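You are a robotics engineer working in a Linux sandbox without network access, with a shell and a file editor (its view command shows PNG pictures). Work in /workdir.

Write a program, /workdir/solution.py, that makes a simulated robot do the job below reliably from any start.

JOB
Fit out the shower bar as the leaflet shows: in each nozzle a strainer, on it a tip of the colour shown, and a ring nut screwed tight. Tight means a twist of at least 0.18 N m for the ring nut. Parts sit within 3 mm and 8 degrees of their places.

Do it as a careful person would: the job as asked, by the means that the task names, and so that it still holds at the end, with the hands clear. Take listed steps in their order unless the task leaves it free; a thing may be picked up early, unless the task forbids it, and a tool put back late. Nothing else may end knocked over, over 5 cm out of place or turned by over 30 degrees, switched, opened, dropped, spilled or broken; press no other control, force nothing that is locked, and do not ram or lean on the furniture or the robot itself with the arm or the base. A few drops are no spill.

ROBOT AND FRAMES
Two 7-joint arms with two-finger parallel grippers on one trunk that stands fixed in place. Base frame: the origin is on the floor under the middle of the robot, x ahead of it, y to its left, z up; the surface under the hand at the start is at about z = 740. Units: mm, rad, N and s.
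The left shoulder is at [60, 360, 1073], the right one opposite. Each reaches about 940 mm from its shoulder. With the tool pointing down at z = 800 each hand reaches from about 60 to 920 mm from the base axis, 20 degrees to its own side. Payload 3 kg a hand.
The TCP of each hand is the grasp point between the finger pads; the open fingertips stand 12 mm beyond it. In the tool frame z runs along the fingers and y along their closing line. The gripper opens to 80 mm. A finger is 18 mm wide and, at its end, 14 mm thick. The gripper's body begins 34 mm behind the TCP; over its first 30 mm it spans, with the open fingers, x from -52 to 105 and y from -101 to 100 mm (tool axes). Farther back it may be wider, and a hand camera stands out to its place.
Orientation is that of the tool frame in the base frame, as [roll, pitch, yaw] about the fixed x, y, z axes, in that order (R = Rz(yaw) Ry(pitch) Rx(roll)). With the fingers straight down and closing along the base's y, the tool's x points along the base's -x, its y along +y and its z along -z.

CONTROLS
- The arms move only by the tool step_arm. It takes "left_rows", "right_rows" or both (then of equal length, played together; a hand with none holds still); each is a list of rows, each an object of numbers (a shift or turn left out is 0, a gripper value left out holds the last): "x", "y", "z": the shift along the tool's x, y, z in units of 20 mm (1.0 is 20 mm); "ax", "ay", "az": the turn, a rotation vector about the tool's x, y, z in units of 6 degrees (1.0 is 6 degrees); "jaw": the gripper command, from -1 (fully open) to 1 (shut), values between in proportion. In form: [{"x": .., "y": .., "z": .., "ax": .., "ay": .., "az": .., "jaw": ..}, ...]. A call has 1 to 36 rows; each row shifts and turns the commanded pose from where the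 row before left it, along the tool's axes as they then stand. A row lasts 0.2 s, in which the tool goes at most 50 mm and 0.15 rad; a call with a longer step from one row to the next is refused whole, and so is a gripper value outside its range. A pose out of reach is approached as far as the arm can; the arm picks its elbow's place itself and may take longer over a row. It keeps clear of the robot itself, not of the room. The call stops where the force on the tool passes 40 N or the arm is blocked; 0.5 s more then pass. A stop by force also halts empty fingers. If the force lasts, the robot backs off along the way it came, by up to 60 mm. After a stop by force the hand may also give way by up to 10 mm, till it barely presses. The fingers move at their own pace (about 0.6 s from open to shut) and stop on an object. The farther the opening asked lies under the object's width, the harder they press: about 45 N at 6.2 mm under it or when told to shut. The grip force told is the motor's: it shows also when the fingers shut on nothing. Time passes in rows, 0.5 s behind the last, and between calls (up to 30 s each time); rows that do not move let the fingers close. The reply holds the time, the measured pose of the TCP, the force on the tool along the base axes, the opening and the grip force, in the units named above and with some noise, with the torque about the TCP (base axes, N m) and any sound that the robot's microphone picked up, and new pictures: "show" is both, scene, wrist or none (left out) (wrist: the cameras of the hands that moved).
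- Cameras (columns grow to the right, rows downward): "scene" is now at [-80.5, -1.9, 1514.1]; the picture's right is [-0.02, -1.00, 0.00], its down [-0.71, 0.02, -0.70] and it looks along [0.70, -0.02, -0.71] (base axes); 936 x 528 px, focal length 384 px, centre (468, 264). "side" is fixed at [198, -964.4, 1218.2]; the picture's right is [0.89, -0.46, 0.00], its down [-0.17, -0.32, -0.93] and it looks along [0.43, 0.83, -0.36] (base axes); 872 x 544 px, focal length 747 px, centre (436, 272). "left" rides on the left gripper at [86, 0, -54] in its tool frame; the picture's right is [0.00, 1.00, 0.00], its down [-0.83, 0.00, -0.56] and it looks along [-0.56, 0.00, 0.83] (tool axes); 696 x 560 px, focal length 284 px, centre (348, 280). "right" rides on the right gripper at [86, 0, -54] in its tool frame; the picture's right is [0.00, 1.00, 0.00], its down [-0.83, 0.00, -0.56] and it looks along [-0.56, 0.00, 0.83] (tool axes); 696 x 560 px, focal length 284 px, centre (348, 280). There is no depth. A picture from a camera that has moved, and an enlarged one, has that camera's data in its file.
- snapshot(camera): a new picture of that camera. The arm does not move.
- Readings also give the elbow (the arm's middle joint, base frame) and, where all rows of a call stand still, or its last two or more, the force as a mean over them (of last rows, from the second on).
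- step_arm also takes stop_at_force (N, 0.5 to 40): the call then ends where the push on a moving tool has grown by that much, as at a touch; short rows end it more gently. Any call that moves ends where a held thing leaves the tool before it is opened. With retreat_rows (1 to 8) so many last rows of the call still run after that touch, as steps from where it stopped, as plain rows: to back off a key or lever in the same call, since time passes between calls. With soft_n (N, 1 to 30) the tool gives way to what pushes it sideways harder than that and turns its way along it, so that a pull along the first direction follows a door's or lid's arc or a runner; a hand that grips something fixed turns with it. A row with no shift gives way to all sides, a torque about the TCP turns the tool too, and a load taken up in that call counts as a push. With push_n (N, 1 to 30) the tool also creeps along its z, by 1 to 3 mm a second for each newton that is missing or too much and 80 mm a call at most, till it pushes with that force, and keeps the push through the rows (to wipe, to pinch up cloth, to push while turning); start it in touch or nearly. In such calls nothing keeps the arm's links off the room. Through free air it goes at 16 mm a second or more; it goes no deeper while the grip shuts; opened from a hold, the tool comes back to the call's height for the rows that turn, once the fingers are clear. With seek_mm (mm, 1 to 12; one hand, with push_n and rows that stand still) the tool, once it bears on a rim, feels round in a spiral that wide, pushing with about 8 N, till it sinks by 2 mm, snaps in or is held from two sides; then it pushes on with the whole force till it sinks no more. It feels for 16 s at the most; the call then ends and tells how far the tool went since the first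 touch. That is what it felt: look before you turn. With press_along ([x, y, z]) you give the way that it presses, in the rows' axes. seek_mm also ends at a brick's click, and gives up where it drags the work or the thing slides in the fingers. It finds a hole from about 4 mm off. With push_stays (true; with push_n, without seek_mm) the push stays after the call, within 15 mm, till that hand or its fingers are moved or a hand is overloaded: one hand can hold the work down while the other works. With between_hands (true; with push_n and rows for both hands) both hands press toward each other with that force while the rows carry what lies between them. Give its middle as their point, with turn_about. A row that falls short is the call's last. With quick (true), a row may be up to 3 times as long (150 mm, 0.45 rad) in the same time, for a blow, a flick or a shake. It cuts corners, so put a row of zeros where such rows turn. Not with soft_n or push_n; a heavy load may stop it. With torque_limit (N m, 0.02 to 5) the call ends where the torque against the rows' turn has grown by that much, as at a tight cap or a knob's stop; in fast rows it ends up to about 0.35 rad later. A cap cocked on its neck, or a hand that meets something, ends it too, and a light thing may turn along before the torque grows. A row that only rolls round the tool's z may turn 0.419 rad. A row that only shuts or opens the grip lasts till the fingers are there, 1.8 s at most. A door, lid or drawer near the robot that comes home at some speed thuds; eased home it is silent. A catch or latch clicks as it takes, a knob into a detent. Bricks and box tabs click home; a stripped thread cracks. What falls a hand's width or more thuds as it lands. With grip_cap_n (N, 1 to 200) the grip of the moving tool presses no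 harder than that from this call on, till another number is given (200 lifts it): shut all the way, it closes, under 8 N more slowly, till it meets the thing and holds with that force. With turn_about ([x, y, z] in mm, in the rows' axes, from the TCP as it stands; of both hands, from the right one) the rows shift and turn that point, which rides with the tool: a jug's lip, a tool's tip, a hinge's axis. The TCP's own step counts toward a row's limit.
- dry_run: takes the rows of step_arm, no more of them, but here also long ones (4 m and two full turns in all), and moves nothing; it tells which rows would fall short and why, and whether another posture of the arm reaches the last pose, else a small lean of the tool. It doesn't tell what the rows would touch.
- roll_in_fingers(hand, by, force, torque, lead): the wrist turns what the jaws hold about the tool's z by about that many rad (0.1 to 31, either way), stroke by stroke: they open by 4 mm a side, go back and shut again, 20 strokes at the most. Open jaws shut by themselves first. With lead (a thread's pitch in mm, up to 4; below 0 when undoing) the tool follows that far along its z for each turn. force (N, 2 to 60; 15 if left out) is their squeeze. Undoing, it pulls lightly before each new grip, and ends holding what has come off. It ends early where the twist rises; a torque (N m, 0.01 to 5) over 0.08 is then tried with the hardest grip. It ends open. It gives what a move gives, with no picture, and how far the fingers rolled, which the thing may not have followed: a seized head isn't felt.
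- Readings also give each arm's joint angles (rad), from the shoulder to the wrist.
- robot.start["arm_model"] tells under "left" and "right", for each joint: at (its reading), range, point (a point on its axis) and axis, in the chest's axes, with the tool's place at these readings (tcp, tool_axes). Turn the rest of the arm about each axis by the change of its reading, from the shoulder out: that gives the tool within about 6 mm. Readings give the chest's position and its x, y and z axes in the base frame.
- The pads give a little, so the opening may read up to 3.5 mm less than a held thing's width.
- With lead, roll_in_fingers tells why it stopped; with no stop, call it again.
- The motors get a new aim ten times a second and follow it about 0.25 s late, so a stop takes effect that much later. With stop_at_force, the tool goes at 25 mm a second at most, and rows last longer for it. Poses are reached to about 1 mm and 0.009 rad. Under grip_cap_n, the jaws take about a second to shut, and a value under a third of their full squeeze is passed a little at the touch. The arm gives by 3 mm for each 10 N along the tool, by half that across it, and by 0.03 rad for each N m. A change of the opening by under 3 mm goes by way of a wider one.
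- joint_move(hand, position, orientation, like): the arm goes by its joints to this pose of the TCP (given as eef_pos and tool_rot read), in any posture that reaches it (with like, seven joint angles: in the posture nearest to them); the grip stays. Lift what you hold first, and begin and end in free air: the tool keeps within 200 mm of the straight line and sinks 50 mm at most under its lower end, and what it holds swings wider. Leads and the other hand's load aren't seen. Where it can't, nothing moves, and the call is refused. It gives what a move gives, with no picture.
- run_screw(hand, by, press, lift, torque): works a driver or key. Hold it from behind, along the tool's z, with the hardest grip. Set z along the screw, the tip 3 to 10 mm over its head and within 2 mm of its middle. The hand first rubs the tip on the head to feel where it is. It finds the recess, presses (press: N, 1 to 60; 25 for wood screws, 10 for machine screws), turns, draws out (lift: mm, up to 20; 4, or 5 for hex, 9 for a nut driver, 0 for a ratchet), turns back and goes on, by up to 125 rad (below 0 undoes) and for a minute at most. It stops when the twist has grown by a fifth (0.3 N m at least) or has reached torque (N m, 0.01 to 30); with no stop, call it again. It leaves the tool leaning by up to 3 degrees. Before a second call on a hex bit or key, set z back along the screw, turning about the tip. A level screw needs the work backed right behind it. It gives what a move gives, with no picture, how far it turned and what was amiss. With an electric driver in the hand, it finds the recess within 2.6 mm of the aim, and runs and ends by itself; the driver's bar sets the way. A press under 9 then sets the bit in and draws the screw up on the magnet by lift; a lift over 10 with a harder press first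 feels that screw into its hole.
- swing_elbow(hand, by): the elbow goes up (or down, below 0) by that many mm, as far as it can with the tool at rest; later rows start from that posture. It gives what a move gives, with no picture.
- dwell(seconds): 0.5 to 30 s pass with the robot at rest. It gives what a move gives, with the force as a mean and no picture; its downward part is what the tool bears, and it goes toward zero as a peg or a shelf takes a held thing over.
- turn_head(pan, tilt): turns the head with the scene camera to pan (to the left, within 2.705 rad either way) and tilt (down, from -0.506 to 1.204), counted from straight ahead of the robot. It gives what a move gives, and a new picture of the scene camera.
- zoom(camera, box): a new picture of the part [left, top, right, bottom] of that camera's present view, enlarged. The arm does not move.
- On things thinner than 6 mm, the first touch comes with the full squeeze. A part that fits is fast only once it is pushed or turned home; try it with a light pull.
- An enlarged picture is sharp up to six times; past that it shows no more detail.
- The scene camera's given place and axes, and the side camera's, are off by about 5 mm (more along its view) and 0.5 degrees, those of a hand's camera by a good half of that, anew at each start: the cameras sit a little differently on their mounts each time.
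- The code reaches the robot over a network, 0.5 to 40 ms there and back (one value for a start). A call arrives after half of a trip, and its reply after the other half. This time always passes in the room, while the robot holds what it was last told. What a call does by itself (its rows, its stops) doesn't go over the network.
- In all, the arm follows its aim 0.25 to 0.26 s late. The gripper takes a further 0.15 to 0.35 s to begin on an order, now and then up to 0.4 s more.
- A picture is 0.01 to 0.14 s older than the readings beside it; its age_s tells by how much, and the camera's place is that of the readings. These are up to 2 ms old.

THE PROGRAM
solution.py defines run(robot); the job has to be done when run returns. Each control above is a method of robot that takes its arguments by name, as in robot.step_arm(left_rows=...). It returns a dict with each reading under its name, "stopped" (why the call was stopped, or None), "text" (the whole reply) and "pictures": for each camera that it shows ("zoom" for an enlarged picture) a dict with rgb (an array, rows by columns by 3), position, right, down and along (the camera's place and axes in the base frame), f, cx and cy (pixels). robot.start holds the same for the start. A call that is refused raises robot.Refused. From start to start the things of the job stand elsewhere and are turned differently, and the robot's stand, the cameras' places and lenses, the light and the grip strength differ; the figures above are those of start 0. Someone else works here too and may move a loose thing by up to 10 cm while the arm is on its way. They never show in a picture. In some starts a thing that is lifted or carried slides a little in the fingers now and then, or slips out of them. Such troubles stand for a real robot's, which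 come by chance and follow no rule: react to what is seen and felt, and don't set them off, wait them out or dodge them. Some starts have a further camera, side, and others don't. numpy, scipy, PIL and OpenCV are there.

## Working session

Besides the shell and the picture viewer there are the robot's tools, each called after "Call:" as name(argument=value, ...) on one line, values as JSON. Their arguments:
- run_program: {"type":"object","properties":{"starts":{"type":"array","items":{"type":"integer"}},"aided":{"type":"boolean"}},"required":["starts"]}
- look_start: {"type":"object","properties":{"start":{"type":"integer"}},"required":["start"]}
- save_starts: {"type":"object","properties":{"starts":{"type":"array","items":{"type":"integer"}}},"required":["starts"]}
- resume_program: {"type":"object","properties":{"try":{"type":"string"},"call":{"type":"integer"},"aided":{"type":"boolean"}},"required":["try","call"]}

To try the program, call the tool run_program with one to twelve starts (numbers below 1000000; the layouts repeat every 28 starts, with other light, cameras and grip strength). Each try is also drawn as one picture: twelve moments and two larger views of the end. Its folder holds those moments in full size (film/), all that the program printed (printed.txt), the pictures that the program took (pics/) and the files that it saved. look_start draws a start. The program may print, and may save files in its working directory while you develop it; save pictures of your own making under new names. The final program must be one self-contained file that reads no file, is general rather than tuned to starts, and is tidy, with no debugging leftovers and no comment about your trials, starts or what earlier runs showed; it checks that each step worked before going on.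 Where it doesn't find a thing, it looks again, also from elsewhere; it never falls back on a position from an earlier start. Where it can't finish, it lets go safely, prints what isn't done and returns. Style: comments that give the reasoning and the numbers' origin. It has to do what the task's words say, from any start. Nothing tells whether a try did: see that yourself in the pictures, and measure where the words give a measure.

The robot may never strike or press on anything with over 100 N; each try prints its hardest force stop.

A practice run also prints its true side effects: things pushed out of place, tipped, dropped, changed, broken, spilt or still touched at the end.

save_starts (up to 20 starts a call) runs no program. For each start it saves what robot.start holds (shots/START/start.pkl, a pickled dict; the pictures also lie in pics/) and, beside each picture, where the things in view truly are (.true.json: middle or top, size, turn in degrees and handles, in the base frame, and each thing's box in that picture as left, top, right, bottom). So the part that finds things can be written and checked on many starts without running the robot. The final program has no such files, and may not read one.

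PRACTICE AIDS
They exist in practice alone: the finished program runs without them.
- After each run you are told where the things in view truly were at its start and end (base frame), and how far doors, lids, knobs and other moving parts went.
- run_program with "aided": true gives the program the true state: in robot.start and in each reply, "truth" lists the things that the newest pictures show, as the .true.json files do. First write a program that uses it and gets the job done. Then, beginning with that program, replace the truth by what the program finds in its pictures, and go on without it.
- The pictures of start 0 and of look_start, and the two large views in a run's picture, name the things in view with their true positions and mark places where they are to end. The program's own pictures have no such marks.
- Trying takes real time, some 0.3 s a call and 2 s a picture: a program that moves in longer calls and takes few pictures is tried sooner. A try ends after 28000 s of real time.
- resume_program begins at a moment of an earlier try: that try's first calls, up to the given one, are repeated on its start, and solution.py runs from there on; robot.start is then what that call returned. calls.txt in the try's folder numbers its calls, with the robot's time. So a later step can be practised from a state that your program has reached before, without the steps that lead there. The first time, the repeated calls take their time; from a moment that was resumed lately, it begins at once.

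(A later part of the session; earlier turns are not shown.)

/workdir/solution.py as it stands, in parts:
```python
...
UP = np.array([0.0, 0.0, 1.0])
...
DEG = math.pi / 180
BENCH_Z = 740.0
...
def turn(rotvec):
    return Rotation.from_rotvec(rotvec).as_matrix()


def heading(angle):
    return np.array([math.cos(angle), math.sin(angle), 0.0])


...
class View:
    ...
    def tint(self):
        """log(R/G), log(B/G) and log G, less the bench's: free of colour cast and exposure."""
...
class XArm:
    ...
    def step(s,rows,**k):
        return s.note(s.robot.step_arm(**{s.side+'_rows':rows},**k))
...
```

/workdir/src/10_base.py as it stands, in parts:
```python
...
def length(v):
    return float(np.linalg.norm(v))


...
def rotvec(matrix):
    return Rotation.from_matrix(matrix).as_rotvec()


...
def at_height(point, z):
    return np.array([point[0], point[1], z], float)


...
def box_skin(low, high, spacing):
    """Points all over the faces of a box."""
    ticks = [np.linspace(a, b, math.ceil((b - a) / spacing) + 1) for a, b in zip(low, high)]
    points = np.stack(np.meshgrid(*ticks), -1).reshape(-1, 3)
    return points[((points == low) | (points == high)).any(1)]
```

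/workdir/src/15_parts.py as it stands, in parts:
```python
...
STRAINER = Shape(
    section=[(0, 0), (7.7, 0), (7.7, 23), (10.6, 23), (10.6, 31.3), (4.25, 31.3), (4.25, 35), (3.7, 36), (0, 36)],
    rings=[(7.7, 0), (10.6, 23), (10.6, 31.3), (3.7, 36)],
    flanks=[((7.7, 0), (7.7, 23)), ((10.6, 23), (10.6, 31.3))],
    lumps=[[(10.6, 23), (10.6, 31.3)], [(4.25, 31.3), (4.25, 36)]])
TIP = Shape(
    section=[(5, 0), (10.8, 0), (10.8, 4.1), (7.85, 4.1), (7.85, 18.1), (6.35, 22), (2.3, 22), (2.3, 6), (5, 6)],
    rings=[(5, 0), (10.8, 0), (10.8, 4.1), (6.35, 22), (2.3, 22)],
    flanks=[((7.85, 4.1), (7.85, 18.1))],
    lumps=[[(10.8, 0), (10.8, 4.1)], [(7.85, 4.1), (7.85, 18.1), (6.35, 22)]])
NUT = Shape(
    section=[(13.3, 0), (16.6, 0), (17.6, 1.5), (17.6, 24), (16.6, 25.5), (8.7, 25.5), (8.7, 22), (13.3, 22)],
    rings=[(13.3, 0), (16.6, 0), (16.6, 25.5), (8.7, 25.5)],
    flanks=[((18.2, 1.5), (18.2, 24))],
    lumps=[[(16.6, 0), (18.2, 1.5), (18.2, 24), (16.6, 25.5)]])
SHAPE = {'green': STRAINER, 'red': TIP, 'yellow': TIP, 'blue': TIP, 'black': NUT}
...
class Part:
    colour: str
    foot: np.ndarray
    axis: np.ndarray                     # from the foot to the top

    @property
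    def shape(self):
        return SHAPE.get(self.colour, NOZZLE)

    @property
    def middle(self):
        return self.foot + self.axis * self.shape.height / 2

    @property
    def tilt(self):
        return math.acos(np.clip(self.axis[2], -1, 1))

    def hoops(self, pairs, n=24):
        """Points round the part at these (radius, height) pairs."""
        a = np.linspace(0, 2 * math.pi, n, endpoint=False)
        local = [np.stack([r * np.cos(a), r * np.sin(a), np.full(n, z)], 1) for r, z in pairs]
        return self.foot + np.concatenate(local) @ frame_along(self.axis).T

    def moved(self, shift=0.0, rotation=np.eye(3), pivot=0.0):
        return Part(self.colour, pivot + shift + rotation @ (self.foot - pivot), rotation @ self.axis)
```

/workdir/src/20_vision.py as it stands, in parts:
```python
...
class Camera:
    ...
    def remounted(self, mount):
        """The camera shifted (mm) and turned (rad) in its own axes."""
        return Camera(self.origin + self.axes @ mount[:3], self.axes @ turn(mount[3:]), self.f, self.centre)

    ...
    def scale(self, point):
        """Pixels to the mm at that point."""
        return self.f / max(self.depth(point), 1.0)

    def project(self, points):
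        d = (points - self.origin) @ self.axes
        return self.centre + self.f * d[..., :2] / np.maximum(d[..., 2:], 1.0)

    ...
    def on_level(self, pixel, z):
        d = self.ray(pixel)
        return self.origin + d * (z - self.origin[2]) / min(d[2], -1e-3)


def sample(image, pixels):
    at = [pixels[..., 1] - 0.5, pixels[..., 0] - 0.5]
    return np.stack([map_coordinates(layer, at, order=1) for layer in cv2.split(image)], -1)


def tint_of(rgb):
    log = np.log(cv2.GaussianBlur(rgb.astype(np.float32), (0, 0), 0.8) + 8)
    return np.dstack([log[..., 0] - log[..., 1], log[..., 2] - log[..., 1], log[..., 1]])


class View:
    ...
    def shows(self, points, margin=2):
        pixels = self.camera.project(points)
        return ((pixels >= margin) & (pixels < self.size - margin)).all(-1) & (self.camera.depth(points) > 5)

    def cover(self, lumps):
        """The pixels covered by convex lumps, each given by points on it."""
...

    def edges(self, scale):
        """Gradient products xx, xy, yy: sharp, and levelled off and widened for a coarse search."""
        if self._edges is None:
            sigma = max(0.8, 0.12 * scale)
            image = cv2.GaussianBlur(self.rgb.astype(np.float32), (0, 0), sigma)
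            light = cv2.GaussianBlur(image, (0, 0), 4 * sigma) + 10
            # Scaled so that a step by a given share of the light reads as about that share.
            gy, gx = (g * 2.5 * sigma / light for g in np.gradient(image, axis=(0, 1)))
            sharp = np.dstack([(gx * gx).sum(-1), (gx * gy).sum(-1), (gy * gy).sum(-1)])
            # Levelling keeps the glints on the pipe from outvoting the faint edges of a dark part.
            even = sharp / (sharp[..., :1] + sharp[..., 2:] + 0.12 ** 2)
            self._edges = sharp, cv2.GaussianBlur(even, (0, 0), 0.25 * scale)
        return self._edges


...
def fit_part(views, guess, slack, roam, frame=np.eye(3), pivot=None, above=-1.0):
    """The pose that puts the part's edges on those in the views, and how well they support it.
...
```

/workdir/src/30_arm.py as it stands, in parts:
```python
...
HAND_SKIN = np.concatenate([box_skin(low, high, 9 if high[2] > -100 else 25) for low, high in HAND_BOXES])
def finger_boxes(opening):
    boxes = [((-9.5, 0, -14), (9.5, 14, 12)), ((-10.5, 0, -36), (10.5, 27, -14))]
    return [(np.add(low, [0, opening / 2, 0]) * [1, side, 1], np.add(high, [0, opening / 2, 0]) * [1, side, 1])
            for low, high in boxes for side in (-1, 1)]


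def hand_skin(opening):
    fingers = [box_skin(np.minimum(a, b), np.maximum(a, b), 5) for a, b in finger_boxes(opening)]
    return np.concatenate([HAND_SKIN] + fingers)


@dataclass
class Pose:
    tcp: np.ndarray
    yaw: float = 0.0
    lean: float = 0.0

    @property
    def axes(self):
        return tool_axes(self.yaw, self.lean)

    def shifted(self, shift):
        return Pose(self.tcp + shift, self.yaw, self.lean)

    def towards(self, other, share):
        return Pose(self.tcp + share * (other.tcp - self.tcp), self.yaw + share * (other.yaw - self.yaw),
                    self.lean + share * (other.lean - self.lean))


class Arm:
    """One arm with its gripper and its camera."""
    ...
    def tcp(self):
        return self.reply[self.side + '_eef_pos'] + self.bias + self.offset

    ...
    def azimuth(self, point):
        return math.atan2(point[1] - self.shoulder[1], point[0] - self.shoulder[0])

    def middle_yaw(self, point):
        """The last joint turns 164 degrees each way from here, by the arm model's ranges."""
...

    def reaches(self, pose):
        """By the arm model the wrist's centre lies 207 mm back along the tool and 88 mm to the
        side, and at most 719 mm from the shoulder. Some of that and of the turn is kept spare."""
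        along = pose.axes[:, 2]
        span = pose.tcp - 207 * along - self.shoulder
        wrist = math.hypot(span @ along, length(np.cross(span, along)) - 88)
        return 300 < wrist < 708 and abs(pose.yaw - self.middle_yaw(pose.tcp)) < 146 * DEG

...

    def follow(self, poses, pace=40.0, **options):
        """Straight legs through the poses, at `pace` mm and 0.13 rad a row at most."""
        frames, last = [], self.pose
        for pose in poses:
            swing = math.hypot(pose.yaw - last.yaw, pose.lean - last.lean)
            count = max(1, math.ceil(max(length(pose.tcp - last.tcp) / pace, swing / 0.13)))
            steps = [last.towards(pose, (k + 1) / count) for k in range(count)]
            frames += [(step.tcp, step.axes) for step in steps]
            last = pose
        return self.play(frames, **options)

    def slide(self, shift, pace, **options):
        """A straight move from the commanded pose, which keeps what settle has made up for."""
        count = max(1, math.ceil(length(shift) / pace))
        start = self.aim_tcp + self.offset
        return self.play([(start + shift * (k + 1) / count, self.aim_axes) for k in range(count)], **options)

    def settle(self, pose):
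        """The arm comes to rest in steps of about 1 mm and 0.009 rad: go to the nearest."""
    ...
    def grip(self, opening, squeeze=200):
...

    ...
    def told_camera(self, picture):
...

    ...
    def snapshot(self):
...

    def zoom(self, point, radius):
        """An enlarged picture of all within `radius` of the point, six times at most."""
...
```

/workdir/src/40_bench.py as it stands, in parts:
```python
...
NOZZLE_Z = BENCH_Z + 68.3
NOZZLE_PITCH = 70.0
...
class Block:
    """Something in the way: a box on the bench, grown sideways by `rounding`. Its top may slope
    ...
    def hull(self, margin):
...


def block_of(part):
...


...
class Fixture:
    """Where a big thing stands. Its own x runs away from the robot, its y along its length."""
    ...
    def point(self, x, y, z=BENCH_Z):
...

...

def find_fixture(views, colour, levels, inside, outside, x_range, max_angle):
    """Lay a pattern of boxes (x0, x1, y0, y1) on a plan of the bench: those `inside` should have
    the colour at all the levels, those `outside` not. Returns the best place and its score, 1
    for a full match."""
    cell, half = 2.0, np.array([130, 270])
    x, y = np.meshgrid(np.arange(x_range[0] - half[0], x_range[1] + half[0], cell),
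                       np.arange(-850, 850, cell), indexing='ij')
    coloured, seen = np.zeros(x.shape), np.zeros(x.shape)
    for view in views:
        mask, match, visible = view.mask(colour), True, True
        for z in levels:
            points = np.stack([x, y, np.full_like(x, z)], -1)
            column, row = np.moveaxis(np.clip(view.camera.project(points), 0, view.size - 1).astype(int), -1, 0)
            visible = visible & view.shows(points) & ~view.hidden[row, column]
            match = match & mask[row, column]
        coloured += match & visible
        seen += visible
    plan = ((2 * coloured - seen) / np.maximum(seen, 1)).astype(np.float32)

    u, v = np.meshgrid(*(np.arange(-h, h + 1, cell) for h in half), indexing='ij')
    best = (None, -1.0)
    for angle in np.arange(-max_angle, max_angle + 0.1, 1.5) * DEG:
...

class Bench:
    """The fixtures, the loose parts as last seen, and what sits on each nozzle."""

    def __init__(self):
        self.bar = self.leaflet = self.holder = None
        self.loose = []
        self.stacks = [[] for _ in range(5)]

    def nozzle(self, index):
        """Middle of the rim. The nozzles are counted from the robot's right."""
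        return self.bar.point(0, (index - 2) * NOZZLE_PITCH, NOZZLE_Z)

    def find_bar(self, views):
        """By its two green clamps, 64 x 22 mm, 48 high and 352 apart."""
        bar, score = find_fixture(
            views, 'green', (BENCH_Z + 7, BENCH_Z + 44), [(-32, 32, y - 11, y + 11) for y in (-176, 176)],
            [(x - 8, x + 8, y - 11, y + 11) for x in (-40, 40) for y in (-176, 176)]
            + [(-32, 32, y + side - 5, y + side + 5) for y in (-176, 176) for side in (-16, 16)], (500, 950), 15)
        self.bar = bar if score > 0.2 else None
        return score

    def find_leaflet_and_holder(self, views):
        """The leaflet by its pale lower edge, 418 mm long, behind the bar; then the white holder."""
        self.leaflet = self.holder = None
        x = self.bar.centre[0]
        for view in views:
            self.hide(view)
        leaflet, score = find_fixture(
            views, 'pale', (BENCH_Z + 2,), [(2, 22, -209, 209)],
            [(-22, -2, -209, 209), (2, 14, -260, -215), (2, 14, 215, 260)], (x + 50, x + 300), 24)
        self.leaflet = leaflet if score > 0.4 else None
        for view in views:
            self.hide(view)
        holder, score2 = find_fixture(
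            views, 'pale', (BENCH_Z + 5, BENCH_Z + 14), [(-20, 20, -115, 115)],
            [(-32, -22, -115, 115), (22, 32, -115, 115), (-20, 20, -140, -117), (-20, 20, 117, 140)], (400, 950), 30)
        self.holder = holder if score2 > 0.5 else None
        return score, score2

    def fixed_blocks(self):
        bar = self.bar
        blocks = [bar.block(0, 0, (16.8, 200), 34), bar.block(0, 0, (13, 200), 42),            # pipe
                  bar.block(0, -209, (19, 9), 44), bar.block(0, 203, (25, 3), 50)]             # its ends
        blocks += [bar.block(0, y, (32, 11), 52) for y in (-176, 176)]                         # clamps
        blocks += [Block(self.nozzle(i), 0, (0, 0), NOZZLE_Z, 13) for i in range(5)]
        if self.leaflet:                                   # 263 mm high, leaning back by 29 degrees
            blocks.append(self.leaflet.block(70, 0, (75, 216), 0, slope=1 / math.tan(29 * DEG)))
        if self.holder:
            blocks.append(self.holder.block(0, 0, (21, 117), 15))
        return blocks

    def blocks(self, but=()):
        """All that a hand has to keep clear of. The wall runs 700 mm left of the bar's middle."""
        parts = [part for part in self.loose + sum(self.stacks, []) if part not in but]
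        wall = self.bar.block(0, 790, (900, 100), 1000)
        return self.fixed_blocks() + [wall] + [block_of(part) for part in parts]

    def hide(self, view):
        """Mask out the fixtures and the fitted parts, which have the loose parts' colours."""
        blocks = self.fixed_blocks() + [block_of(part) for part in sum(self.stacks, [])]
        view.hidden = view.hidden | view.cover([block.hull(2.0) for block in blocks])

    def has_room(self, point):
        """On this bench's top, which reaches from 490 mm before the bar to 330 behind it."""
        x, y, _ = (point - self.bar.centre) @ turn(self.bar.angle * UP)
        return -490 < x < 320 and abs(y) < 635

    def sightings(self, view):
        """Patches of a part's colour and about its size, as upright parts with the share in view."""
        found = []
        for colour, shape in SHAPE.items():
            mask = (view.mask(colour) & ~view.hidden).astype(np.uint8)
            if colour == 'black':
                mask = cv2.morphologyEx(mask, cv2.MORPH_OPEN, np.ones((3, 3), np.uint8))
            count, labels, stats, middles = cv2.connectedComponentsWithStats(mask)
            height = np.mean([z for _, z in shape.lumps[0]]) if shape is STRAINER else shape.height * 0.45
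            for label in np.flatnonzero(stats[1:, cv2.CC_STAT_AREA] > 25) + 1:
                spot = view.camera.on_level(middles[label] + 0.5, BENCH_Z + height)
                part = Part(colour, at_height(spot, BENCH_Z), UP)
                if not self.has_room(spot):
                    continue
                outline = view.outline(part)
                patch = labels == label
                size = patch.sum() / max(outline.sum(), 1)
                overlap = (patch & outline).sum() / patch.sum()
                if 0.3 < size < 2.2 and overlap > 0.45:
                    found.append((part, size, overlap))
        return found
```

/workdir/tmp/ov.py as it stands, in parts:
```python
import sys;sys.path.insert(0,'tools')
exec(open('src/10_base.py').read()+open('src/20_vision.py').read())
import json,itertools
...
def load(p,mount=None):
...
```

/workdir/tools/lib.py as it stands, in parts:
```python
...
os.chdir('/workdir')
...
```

```bash
cd /workdir && python3 - <<'EOF'
p='src/40_bench.py';s=open(p).read()
old=s[s.index("class Bench:"):]
new='''class Bench:
    """The fixtures, the loose parts as last seen, and what sits on each nozzle."""

    def __init__(self):
        self.bar = self.leaflet = self.holder = None
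        self.loose = []
        self.stacks = [[] for _ in range(5)]

    def nozzle(self, index):
        """The nozzle as a part whose foot is the middle of its rim; counted from the robot's right."""
        return Part('steel', self.bar.point(0, (index - 2) * NOZZLE_PITCH, NOZZLE_Z), UP)

    def fitted(self):
        return [part for stack in self.stacks for part in stack]

    # --- the fixtures ---

    def find_bar(self, views):
        """By its two green clamps, 64 x 22 mm, 48 high and 352 apart. Good to about 10 mm."""
        ends = (-176, 176)
        around = [(x - 8, x + 8, y - 11, y + 11) for x in (-38, 38) for y in ends]
        around += [(-32, 32, y + side - 5, y + side + 5) for y in ends for side in (-16, 16)]
        bar, score = find_fixture(views, 'green', (BENCH_Z + 7, BENCH_Z + 44),
                                  [(-27, 27, y - 7, y + 7) for y in ends], around, (500, 950), 15)
        self.bar = bar if score > 0.2 else None

    def find_leaflet_and_holder(self, views):
        """The leaflet by its pale lower edge, 418 mm long, behind the bar; then the white holder."""
        self.leaflet = self.holder = None
        x = self.bar.centre[0]
        leaflet, score = find_fixture(
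            views, 'pale', (BENCH_Z + 2,), [(2, 22, -209, 209)],
            [(-22, -2, -209, 209), (2, 14, -260, -215), (2, 14, 215, 260)], (x + 40, x + 300), 30, self.fixed_blocks())
        self.leaflet = leaflet if score > 0.3 else None
        around = [(-32, -22, -115, 115), (22, 32, -115, 115), (-20, 20, -140, -117), (-20, 20, 117, 140)]
        holder, score = find_fixture(views, 'pale', (BENCH_Z + 5, BENCH_Z + 14), [(-20, 20, -115, 115)],
                                     around, (400, 950), 30, self.fixed_blocks())
        self.holder = holder if score > 0.5 else None

    def fixed_blocks(self, colour=None):
        """The fixtures, or those of them that show this colour. Nearly all show black somewhere."""
        bar = self.bar
        blocks = [(bar.block(0, 0, (16.8, 200), 34), ''), (bar.block(0, 0, (13, 200), 42), ''),     # pipe
                  (bar.block(0, -209, (19, 9), 44), 'yellow red'),                                  # brass cap
                  (bar.block(0, 203, (25, 3), 50), '')]                                             # flange
        blocks += [(bar.block(0, y, (32, 11), 52), 'green') for y in (-176, 176)]                   # clamps
        blocks += [(Block(self.nozzle(i).foot, 0, (0, 0), NOZZLE_Z, 13), '') for i in range(5)]
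        if self.leaflet:                                       # 263 mm high, leaning back by 29 degrees
            blocks.append((self.leaflet.block(70, 0, (75, 216), 0, 1 / math.tan(29 * DEG)), 'green red yellow blue'))
        if self.holder and colour != 'black':
            blocks.append((self.holder.block(0, 0, (21, 117), 15), ''))
        return [block for block, colours in blocks if colour in (None, 'black') or colour in colours]

    def blocks(self, but=None):
        """All that a hand has to keep clear of. The wall runs 700 mm left of the bar's middle."""
        wall = self.bar.block(0, 790, (900, 100), 1000)
        return self.fixed_blocks() + [wall] + [block_of(p) for p in self.loose + self.fitted() if p is not but]

    def has_room(self, point):
        """On this bench's top, which reaches from 490 mm before the bar to 330 behind it."""
        x, y, _ = (point - self.bar.centre) @ turn(self.bar.angle * UP)
        return -490 < x < 320 and abs(y) < 635

    # --- the loose parts ---

    def blind(self, view, colour=None):
        """Where the view tells nothing of loose parts (of this colour)."""
        blocks = self.fixed_blocks(colour) + [block_of(p) for p in self.fitted() if colour in (None, p.colour)]
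        return view.hidden | view.cover([block.hull(2.0) for block in blocks])

    def sightings(self, view, colour):
        """Patches of the colour with about a part's size, taken for upright parts."""
        shape, blind = SHAPE[colour], self.blind(view, colour)
        rim = cv2.dilate(np.pad(blind, 1, constant_values=True).astype(np.uint8), np.ones((5, 5)))[1:-1, 1:-1] > 0
        height = np.mean([z for _, z in shape.lumps[0]]) if shape is STRAINER else 0.45 * shape.height
        for patch in view.patches(colour, blind):
            spot = view.camera.on_level(pixels_of(patch).mean(0), BENCH_Z + height)
            if not self.has_room(spot):
                continue
            part = Part(colour, at_height(spot, BENCH_Z), UP)
            outline = view.outline(part)
            if 0.3 < patch.sum() / max(outline.sum(), 1) < 2.2 and outline[patch].mean() > 0.45:
                cut_off = (patch & rim).any()
                part.doubt = 2.5 / view.camera.scale(spot) + cut_off * shape.radius
                yield part

    def update(self, view):
        """Take in a wide view: better places, new parts, and parts that are no longer there."""
        in_the_open = ~self.blind(view)
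        for colour in SHAPE:
            unseen = [part for part in self.loose if part.colour == colour]
            for sighting in self.sightings(view, colour):
                def gap(part):
                    return length((part.core - sighting.core) * LEVEL) - part.doubt - sighting.doubt
                known = min((p for p in self.loose if p.colour == colour), key=gap, default=None)
                if known is None or gap(known) > 9:
                    self.loose.append(sighting)
                    continue
                if sighting.doubt < known.doubt:
                    known.take_pose(sighting)
                unseen = [part for part in unseen if part is not known]
            for part in unseen:
                outline = view.outline(part)
                others = view.cover([block_of(p).hull(0) for p in self.loose if p.colour != colour])
                if (view.shows(part.core, 15) and view.camera.scale(part.core) > 0.7
                        and (in_the_open & ~others)[outline].mean() > 0.8):
                    self.loose.remove(part)
'''
s=s.replace(old,new)
s=s.replace("def find_fixture(views, colour, levels, inside, outside, x_range, max_angle):","def find_fixture(views, colour, levels, inside, outside, x_range, max_angle, known=()):")
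s=s.replace('''    the colour at all the levels, those `outside` not. Returns the best place and its score, 1
    for a full match."""''','''    the colour at all the levels, those `outside` not. The `known` blocks are left out. Returns the
    best place and its score, 1 for a full match."""''')
s=s.replace('''        mask, match, visible = view.mask(colour), True, True
''','''        mask, match, visible = view.mask(colour), True, True
        hidden = view.hidden | view.cover([block.hull(2.0) for block in known])
''').replace("~view.hidden[row, column]","~hidden[row, column]")
open(p,'w').write(s)

p='src/15_parts.py';s=open(p).read()
s=s.replace('''    axis: np.ndarray                     # from the foot to the top
''','''    axis: np.ndarray                     # from the foot to the top
    doubt: float = 0.5                   # how far off the place may be, mm
''')
s=s.replace('''    @property
    def tilt(self):''','''    @property
    def core(self):
        """Middle of what carries the colour: a strainer has it on its collar only."""
        return self.foot + self.axis * 28 if self.shape is STRAINER else self.middle

    @property
    def tilt(self):''')
s+='''
    def take_pose(self, other):
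        self.foot, self.axis, self.doubt = other.foot, other.axis, other.doubt
'''
open(p,'w').write(s)

p='src/20_vision.py';s=open(p).read()
s=s.replace('''    def edges(self, scale):''','''    def patches(self, colour, blind):
        """The connected patches of a colour, each made convex: a nut's top often looks grey."""
        mask = (self.mask(colour) & ~blind).astype(np.uint8)
        if colour == 'black':            # thin dark seams and rims are not nuts
            mask = cv2.morphologyEx(mask, cv2.MORPH_OPEN, np.ones((3, 3), np.uint8))
        for contour in cv2.findContours(mask, cv2.RETR_EXTERNAL, cv2.CHAIN_APPROX_SIMPLE)[0]:
            if cv2.contourArea(contour) > 20:
                yield cv2.fillConvexPoly(np.zeros_like(mask), cv2.convexHull(contour), 1) > 0

    def edges(self, scale):''')
s=s.replace('''def tint_of(rgb):''','''def pixels_of(mask):
    return np.argwhere(mask)[:, ::-1] + 0.5


def tint_of(rgb):''')
open(p,'w').write(s)

p='src/30_arm.py';s=open(p).read()
s=s.replace('''    def reaches(self, pose):''','''    def reaches(self, pose, spare=1.0):''')
s=s.replace('''        return 300 < wrist < 708 and abs(pose.yaw - self.middle_yaw(pose.tcp)) < 146 * DEG''',
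'''        return (300 < wrist < 718 - 10 * spare
                and abs(pose.yaw - self.middle_yaw(pose.tcp)) < (162 - 16 * spare) * DEG)''')
s=s.replace('''    def towards(self, other, share):
        return Pose(self.tcp + share * (other.tcp - self.tcp), self.yaw + share * (other.yaw - self.yaw),
                    self.lean + share * (other.lean - self.lean))
''','''    def carry(self, points):
        """From the tool frame to the base frame."""
        return self.tcp + points @ self.axes.T

    def steps_to(self, other, pace):
        """Poses on the straight way to the other, `pace` mm and 0.13 rad apart at most."""
        shift, yaw, lean = other.tcp - self.tcp, other.yaw - self.yaw, other.lean - self.lean
        count = max(1, math.ceil(max(length(shift) / pace, math.hypot(yaw, lean) / 0.13)))
        return [Pose(self.tcp + s * shift, self.yaw + s * yaw, self.lean + s * lean)
                for s in np.arange(1, count + 1) / count]
''')
old=s[s.index("    def follow(self"):s.index("    def slide(self")]
s=s.replace(old,'''    def follow(self, poses, pace=40.0, **options):
        """Straight legs through the poses, with a row's rest at each so that no corner is cut."""
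        steps = []
        for start, end in zip([self.pose] + poses, poses):
            if length(end.tcp - start.tcp) + 100 * length(rotvec(end.axes @ start.axes.T)) > 2 or end is poses[-1]:
                steps += start.steps_to(end, pace) + [end]
        return self.play([(step.tcp, step.axes) for step in steps[:-1]], **options)

''')
s=s.replace('''def hand_skin(opening):
    fingers = [box_skin(np.minimum(a, b), np.maximum(a, b), 5) for a, b in finger_boxes(opening)]
    return np.concatenate([HAND_SKIN] + fingers)
''','''def hand_skin(opening):
    fingers = [box_skin(np.minimum(a, b), np.maximum(a, b), 5) for a, b in finger_boxes(opening)]
    return np.concatenate([HAND_SKIN] + fingers)


def clearance(pose, skin, blocks):
    """The gap between the hand and the nearest block, as far as it is under 40 mm."""
    points, gap = pose.carry(skin), 40.0
    for block in blocks:
        near = points if block.slope else points[points[:, 2] < block.top + gap]
        if len(near) and block.clearance(at_height(pose.tcp, BENCH_Z)[None]) < 300:
            gap = min(gap, block.clearance(near))
    return gap
''')
open(p,'w').write(s)
EOF
cat > src/50_moves.py <<'EOF'


# ---------------------------------------------------------------------------------------------
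# Getting about and getting one's bearings
# ---------------------------------------------------------------------------------------------

CRUISE_Z = NOZZLE_Z + 31 + 13            # the top of a fitted tip, and room to spare


class Trouble(Exception):
    """A step did not go as planned. The job looks again and plans anew."""


class GiveUp(Exception):
    """There is no safe way to go on."""


class Crew:
    """The two arms at the bench. One works while the other waits out of its way."""

    def __init__(self, robot):
        self.robot = robot
        self.arms = [Arm(robot, 'right'), Arm(robot, 'left')]
        self.bench = Bench()

    @staticmethod
    def parking(arm):
        return Pose(np.array([400.0, 400.0 * arm.sign, 1020.0]))

    def can_work(self, arm, pose, spare=1.0):
        other = self.arms[arm is self.arms[0]]
        return arm.reaches(pose, spare) and length((pose.tcp - self.parking(other).tcp) * LEVEL) > 300

    def park(self, arm):
        if length(arm.tcp - self.parking(arm).tcp) > 20:
            self.route(arm, self.parking(arm))

    def travel(self, arm, goal, **options):
        self.park(self.arms[arm is self.arms[0]])
        self.route(arm, goal, **options)

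    @staticmethod
    def lifted(pose, skin):
        """The pose, raised if need be till the hand and its load pass over all but the leaflet."""
        return pose.shifted(UP * max(0.0, CRUISE_Z - pose.carry(skin)[:, 2].min()))

    def route(self, arm, goal, skin=None, opening=None):
        """Straight up, across, and straight down to the goal. Where the way across would graze
        the leaflet or the wall or leave the arm's reach, it is taken nearer to the robot."""
        skin = hand_skin(max(arm.opening, opening or 0)) if skin is None else skin
        start, end = self.lifted(arm.pose, skin), self.lifted(goal, skin)
        tall = [block for block in self.bench.blocks() if block.slope or block.top > CRUISE_Z] if self.bench.bar else []
        need = min(12, clearance(start, skin, tall) - 1, clearance(end, skin, tall) - 1)
        for pull in range(0, 301, 50):
            corners = [start] + [Pose(at_height(p.tcp - pull * heading(arm.azimuth(p.tcp)) * (p.tcp[0] > 550),
                                                max(start.tcp[2], end.tcp[2]) if pull else p.tcp[2]), p.yaw, p.lean)
                                 for p in (start, end)] + [end]
            steps = [step for a, b in zip(corners, corners[1:]) for step in a.steps_to(b, 40)]
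            if all(arm.reaches(step, 0) and clearance(step, skin, tall) >= need for step in steps):
                break
        else:
            corners = [start, Pose(self.parking(arm).tcp, start.yaw, start.lean),
                       Pose(self.parking(arm).tcp, end.yaw, end.lean), end]
        # The fingers change their opening only once they are up and clear.
        if opening is not None and abs(opening - arm.opening) > 3:
            stop = arm.follow([start]) or arm.follow(corners[1:] + [goal], opening=opening)
        else:
            stop = arm.follow(corners + [goal])
        if stop or length(arm.tcp - goal.tcp) > 15:
            raise Trouble(f'the {arm.side} hand did not get through: {stop}')

    def vantage(self, arm, point, height, turned=0.0, lean=0.0):
        """A free pose with the TCP that high over the point, or as near to that as there is one.
        `turned` counts from the arm's own direction."""
        skin, blocks = hand_skin(80), self.bench.blocks()
        pose = Pose(point + height * UP, arm.azimuth(point) + turned, lean)
        for _ in range(25):
            if self.can_work(arm, pose) and clearance(pose, skin, blocks) > 15:
                return pose
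            pose = pose.shifted(UP * 5 - 15 * heading(arm.azimuth(pose.tcp)))
        raise Trouble(f'the {arm.side} hand finds no place to look from')

    def nearest_arm(self, point):
        return min(self.arms, key=lambda arm: length(point - arm.shoulder))

    # --- the first look round ---

    def get_bearings(self):
        """Find the fixtures and the parts, and set both hand cameras true on the way."""
        pictures = []
        for x, y in ((600, 230), (480, 230), (700, 180)):
            for arm in self.arms:
                self.route(arm, Pose(np.array([x, y * arm.sign, 1060.0])), opening=80)
                pictures.append((arm, arm.snapshot()))
                if len(pictures) <= 2:
                    arm.wood = wood_tint(arm.view(pictures[-1][1], 80))
            self.bench.find_bar([arm.view(picture, 80) for arm, picture in pictures])
            if self.bench.bar:
                break
        else:
            raise GiveUp('the shower bar is not to be seen')
        self.bench.find_leaflet_and_holder([arm.view(picture, 80) for arm, picture in pictures])
        for arm in self.arms:
            self.calibrate(arm)
        views = [arm.view(picture, 80) for arm, picture in pictures]
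        self.bench.find_leaflet_and_holder(views)
        for view in views:
            self.bench.update(view)

    def calibrate(self, arm):
        """Find how the camera sits on the hand, and just where the bar is.

        The camera is some 3 mm and 0.3 degrees off its told place, and a tip has under 1 mm of
        play. Seen with the hand turned and leant both ways, from near and far, the nozzles' rims
        stay in one place only if the mount is right.
        """
        bar, own = self.bench.bar, 2 + arm.sign
        rims = []                        # (nozzle, camera as told, pixel of the rim's middle)
        slack = np.array([3, 3, 3, 0.01, 0.01, 0.01, 20, 20, 4, 0.1])

        def rim_at(q, index):
            return Fixture(bar.centre + q[6:9], bar.angle + q[9]).point(0, (index - 2) * NOZZLE_PITCH, NOZZLE_Z + q[8])

        def misses(q):
            return np.concatenate([(told.remounted(q[:6]).project(rim_at(q, i)) - pixel) / told.scale(rim_at(q, i))
                                   for i, told, pixel in rims] + [np.zeros(0)])

        q = np.zeros(10)
        for height, turned, lean in ((170, 0, 0), (50, 0, 0), (60, 80, -20), (70, 80, 20), (70, -80, 20), (60, -80, -20)):
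            self.travel(arm, self.vantage(arm, rim_at(q, own), height, turned * DEG, lean * DEG))
            roam = 14 if height > 100 else 7
            for index in range(5) if height > 100 else (own, own + arm.sign):
                picture = arm.zoom(rim_at(q, index), 18 + roam)
                view = arm.view(picture, arm.opening)
                rim, support = fit_part([view], Part('steel', rim_at(q, index), UP), (20, 20, 3, 0, 0, 0), roam)
                if support > 0.3:
                    rims.append((index, arm.told_camera(picture), view.camera.project(rim.foot)))
            q = least_squares(lambda q: np.append(misses(q), 0.1 * q / slack), q, x_scale=slack,
                              loss='soft_l1', f_scale=0.3).x
            arm.mount = q[:6]
        if len(rims) < 9 or np.median(abs(misses(q))) > 0.3:
            raise GiveUp(f'the {arm.side} camera does not see the nozzles clearly')
        # The first arm says where the bar is; the other's figures are shifted to agree with it.
        if arm is self.arms[0]:
            self.bench.bar = Fixture(at_height(rim_at(q, 2), BENCH_Z), bar.angle + q[9])
        arm.offset = arm.offset + self.bench.nozzle(own).foot - rim_at(q, own)
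        return q, misses(q)


def wood_tint(view):
    """Wood fills most of the bench's near half, so the median there is its tint."""
    x, y = np.meshgrid(np.arange(450, 800, 10.0), np.arange(-450, 400, 10.0))
    points = np.stack([x, y, np.full_like(x, BENCH_Z)], -1).reshape(-1, 3)
    return np.median(sample(view.tint, view.camera.project(points[view.shows(points)])), 0)
EOF
cat > exp/e4.py <<'EOF'


import pickle
np.set_printoptions(precision=2,suppress=True,linewidth=170)
def run(robot):
    c=Crew(robot);data=[];moves=[]
    cal=Crew.calibrate
    def cal2(s,arm):
        q,m=cal(s,arm);print('cal',arm.side,q[:3],q[3:6]/DEG,q[6:9],round(q[9]/DEG,2),'n',len(m)//2,'med',np.median(abs(m)).round(3),'max',abs(m).max().round(2),'off',arm.offset,'bias',arm.bias,arm.reply['t'])
    Crew.calibrate=cal2
    play=Arm.play
    def play2(s,frames,**k):
        r=play(s,frames,**k)
        moves.append((s.side,frames[-1][0]-s.offset,frames[-1][1],s.tcp-s.offset,s.axes,len(frames),r,s.reply[s.side+'_joint angles']))
        if r:print('   stop',r[:90])
        return r
    Arm.play=play2
    try:
        c.get_bearings();b=c.bench
        print('bar',b.bar,'leaflet',b.leaflet,'holder',b.holder)
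        T=robot.start['truth']
        for p in b.loose:
            t=min(T,key=lambda t:length((p.foot-t['centre'])*LEVEL));print(p.colour,p.foot[:2].round(),round(p.doubt,1),(p.foot-t['centre'])[:2].round(1),end='; ')
        print()
        def shot(arm,tag,part,point,radius):
            pic=arm.zoom(point,radius) if radius else arm.snapshot()
            tr=robot.snapshot(camera=arm.side).get('truth') if tag=='drop' else arm.reply.get('truth')
            v=arm.view(pic,arm.opening)
            data.append(dict(tag=tag,id=id(part),colour=part.colour,foot=part.foot,png=cv2.imencode('.png',pic['rgb'])[1],cam=(v.camera.origin,v.camera.axes,v.camera.f,v.camera.centre),wood=arm.wood,hidden=np.packbits(v.hidden),truth=tr,tcp=arm.tcp,axes=arm.axes))
            return v
        def free(p):
            return p.foot[0]<700 and clearance(Pose(p.foot+20*UP),hand_skin(55),b.blocks(p))>8
        A=c.arms[0]
        for rows in ([{'x':-30.}],[{'x':-1.},{'ay':9.},{'az':60.}]):
            r=robot.dry_run(right_rows=rows);print('DRY',{k:v for k,v in r.items() if k!='truth'})
        for shapes in ((STRAINER,),(TIP,),(NUT,))*2:
            ps=[p for p in b.loose if p.shape in shapes and free(p) and p.doubt>0.6]
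            if not ps: continue
            p=ps[0];arm=c.nearest_arm(p.foot);h={STRAINER:33,TIP:20,NUT:22}[p.shape];w=54 if p.shape is NUT else 40
            for turned,lean in((90,-20),(-90,10)):
                c.travel(arm,c.vantage(arm,p.foot,h+50,turned*DEG,lean*DEG),opening=w);shot(arm,'up',p,p.middle,35)
            c.travel(arm,Pose(p.foot+(h+35)*UP),opening=w);v=shot(arm,'up',p,p.middle,35)
            f,s=fit_part([v],p,(5,5,.3,0,0,0),5);print(p.colour,'fit',f.foot,round(s,2),f.foot-p.foot)
            p.take_pose(f)
            if s<.25 or length(f.foot-p.foot)>6: continue
            arm.settle(Pose(at_height(p.foot,BENCH_Z+h+35)));arm.slide(-35*UP,4,stop_at_force=6);arm.grip(0,20);shot(arm,'grip',p,p.middle,32)
            print('  grip',arm.opening,arm.tcp-p.foot)
            drop=np.array([600.,b.bar.centre[1]+arm.sign*60,885])
            try: c.travel(arm,Pose(drop))
            except Trouble as e: print(e);drop=arm.tcp
            arm.grip(70);robot.dwell(seconds=3)
            c.travel(arm,Pose(at_height(drop,1040)+[60,0,0],0,-20*DEG),opening=80)
            old=[q for q in b.loose];v=shot(arm,'wide',p,None,0);b.loose.remove(p);b.update(v)
            new=[q for q in b.loose if q not in old]
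            print('  new',[(q.colour,q.foot[:2].round()) for q in new],len(b.loose))
            for q in new:
                if q.colour!=p.colour: continue
                q.doubt=.5
                for turned,lean in((-50,-10),(50,-10),(0,0)):
                    c.travel(arm,c.vantage(arm,q.foot,85 if turned else 58,turned*DEG,lean*DEG));shot(arm,'drop',q,q.core,45)
                t=min(data[-1]['truth'],key=lambda t:length((q.foot-t['centre'])*LEVEL));print('  truth',t['name'],t['centre'],t['tilt'],t['yaw'],t['foot_top_z'])
    finally:
        pickle.dump(dict(data=data,moves=moves),open('data.pkl','wb'))
EOF
cat src/*.py exp/e4.py > solution.py && python3 -c "import ast;ast.parse(open('/workdir/solution.py').read())" && cat > tmp/t3.py <<'EOF'
exec(open('/workdir/tools/lib.py').read())
import time
class R: pass
for s in (0,2,12):
    r=R();r.start=pickle.load(open(f'shots/{s}/start.pkl','rb'))
    c=Crew(r)
    for a in c.arms: a.wood=wood_tint(a.view(r.start['pictures'][a.side],80))
    views=[a.view(r.start['pictures'][a.side],80) for a in c.arms]
    b=c.bench;b.find_bar(views);b.find_leaflet_and_holder(views);t=time.time()
    for v in views:b.update(v)
    print(b.bar,len(b.loose),time.time()-t)
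    for a in c.arms:
        for height, turned, lean in ((170, 0, 0), (50, 0, 0), (60, 80, -20), (70, 80, 20), (70, -80, 20), (60, -80, -20)):
            n=b.nozzle(2+a.sign).foot;t=time.time()
            p=c.vantage(a,n,height,turned*DEG,lean*DEG);print(p.tcp-n,round(time.time()-t,3),end=' ')
        print()
print(len(hand_skin(40)))
EOF
python3 tmp/t3.py
```

```text
Fixture(centre=array([758., -72., 740.]), angle=np.float64(0.0)) 14 0.2033841609954834
[  0.   0. 170.] 0.004 [ 0.  0. 50.] 0.005 [ 0.  0. 60.] 0.004 [ 0.  0. 70.] 0.005 [ 0.  0. 70.] 0.006 [ 0.  0. 60.] 0.005 
[  0.   0. 170.] 0.004 [ 0.  0. 50.] 0.005 [-13.32   6.91  65.  ] 0.007 [ 0.  0. 70.] 0.004 [ 0.  0. 70.] 0.004 [-13.32   6.91  65.  ] 0.004 
Fixture(centre=array([762., -72., 740.]), angle=np.float64(0.0)) 15 0.06979060173034668
[  0.   0. 170.] 0.003 [ 0.  0. 50.] 0.003 [ 0.  0. 60.] 0.003 [ 0.  0. 70.] 0.003 [ 0.  0. 70.] 0.003 [ 0.  0. 60.] 0.003 
[-13.33   6.87 175.  ] 0.003 [ 0.  0. 50.] 0.003 [-13.33   6.87  65.  ] 0.003 [ 0.  0. 70.] 0.003 [ 0.  0. 70.] 0.003 [-13.33   6.87  65.  ] 0.003 
Fixture(centre=array([814., -68., 740.]), angle=np.float64(0.0)) 15 0.10841035842895508
[  0.   0. 170.] 0.004 [ 0.  0. 50.] 0.004 [-14.39  -4.24  65.  ] 0.004 [ 0.  0. 70.] 0.004 [ 0.  0. 70.] 0.004 [-14.39  -4.24  65.  ] 0.004 
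[-54.2   25.73 190.  ] 0.004 [-40.65  19.3   65.  ] 0.004 [-54.2   25.73  80.  ] 0.004 [-27.1   12.87  80.  ] 0.004 [-27.1   12.87  80.  ] 0.004 [-54.2   25.73  80.  ] 0.004 
2130
```

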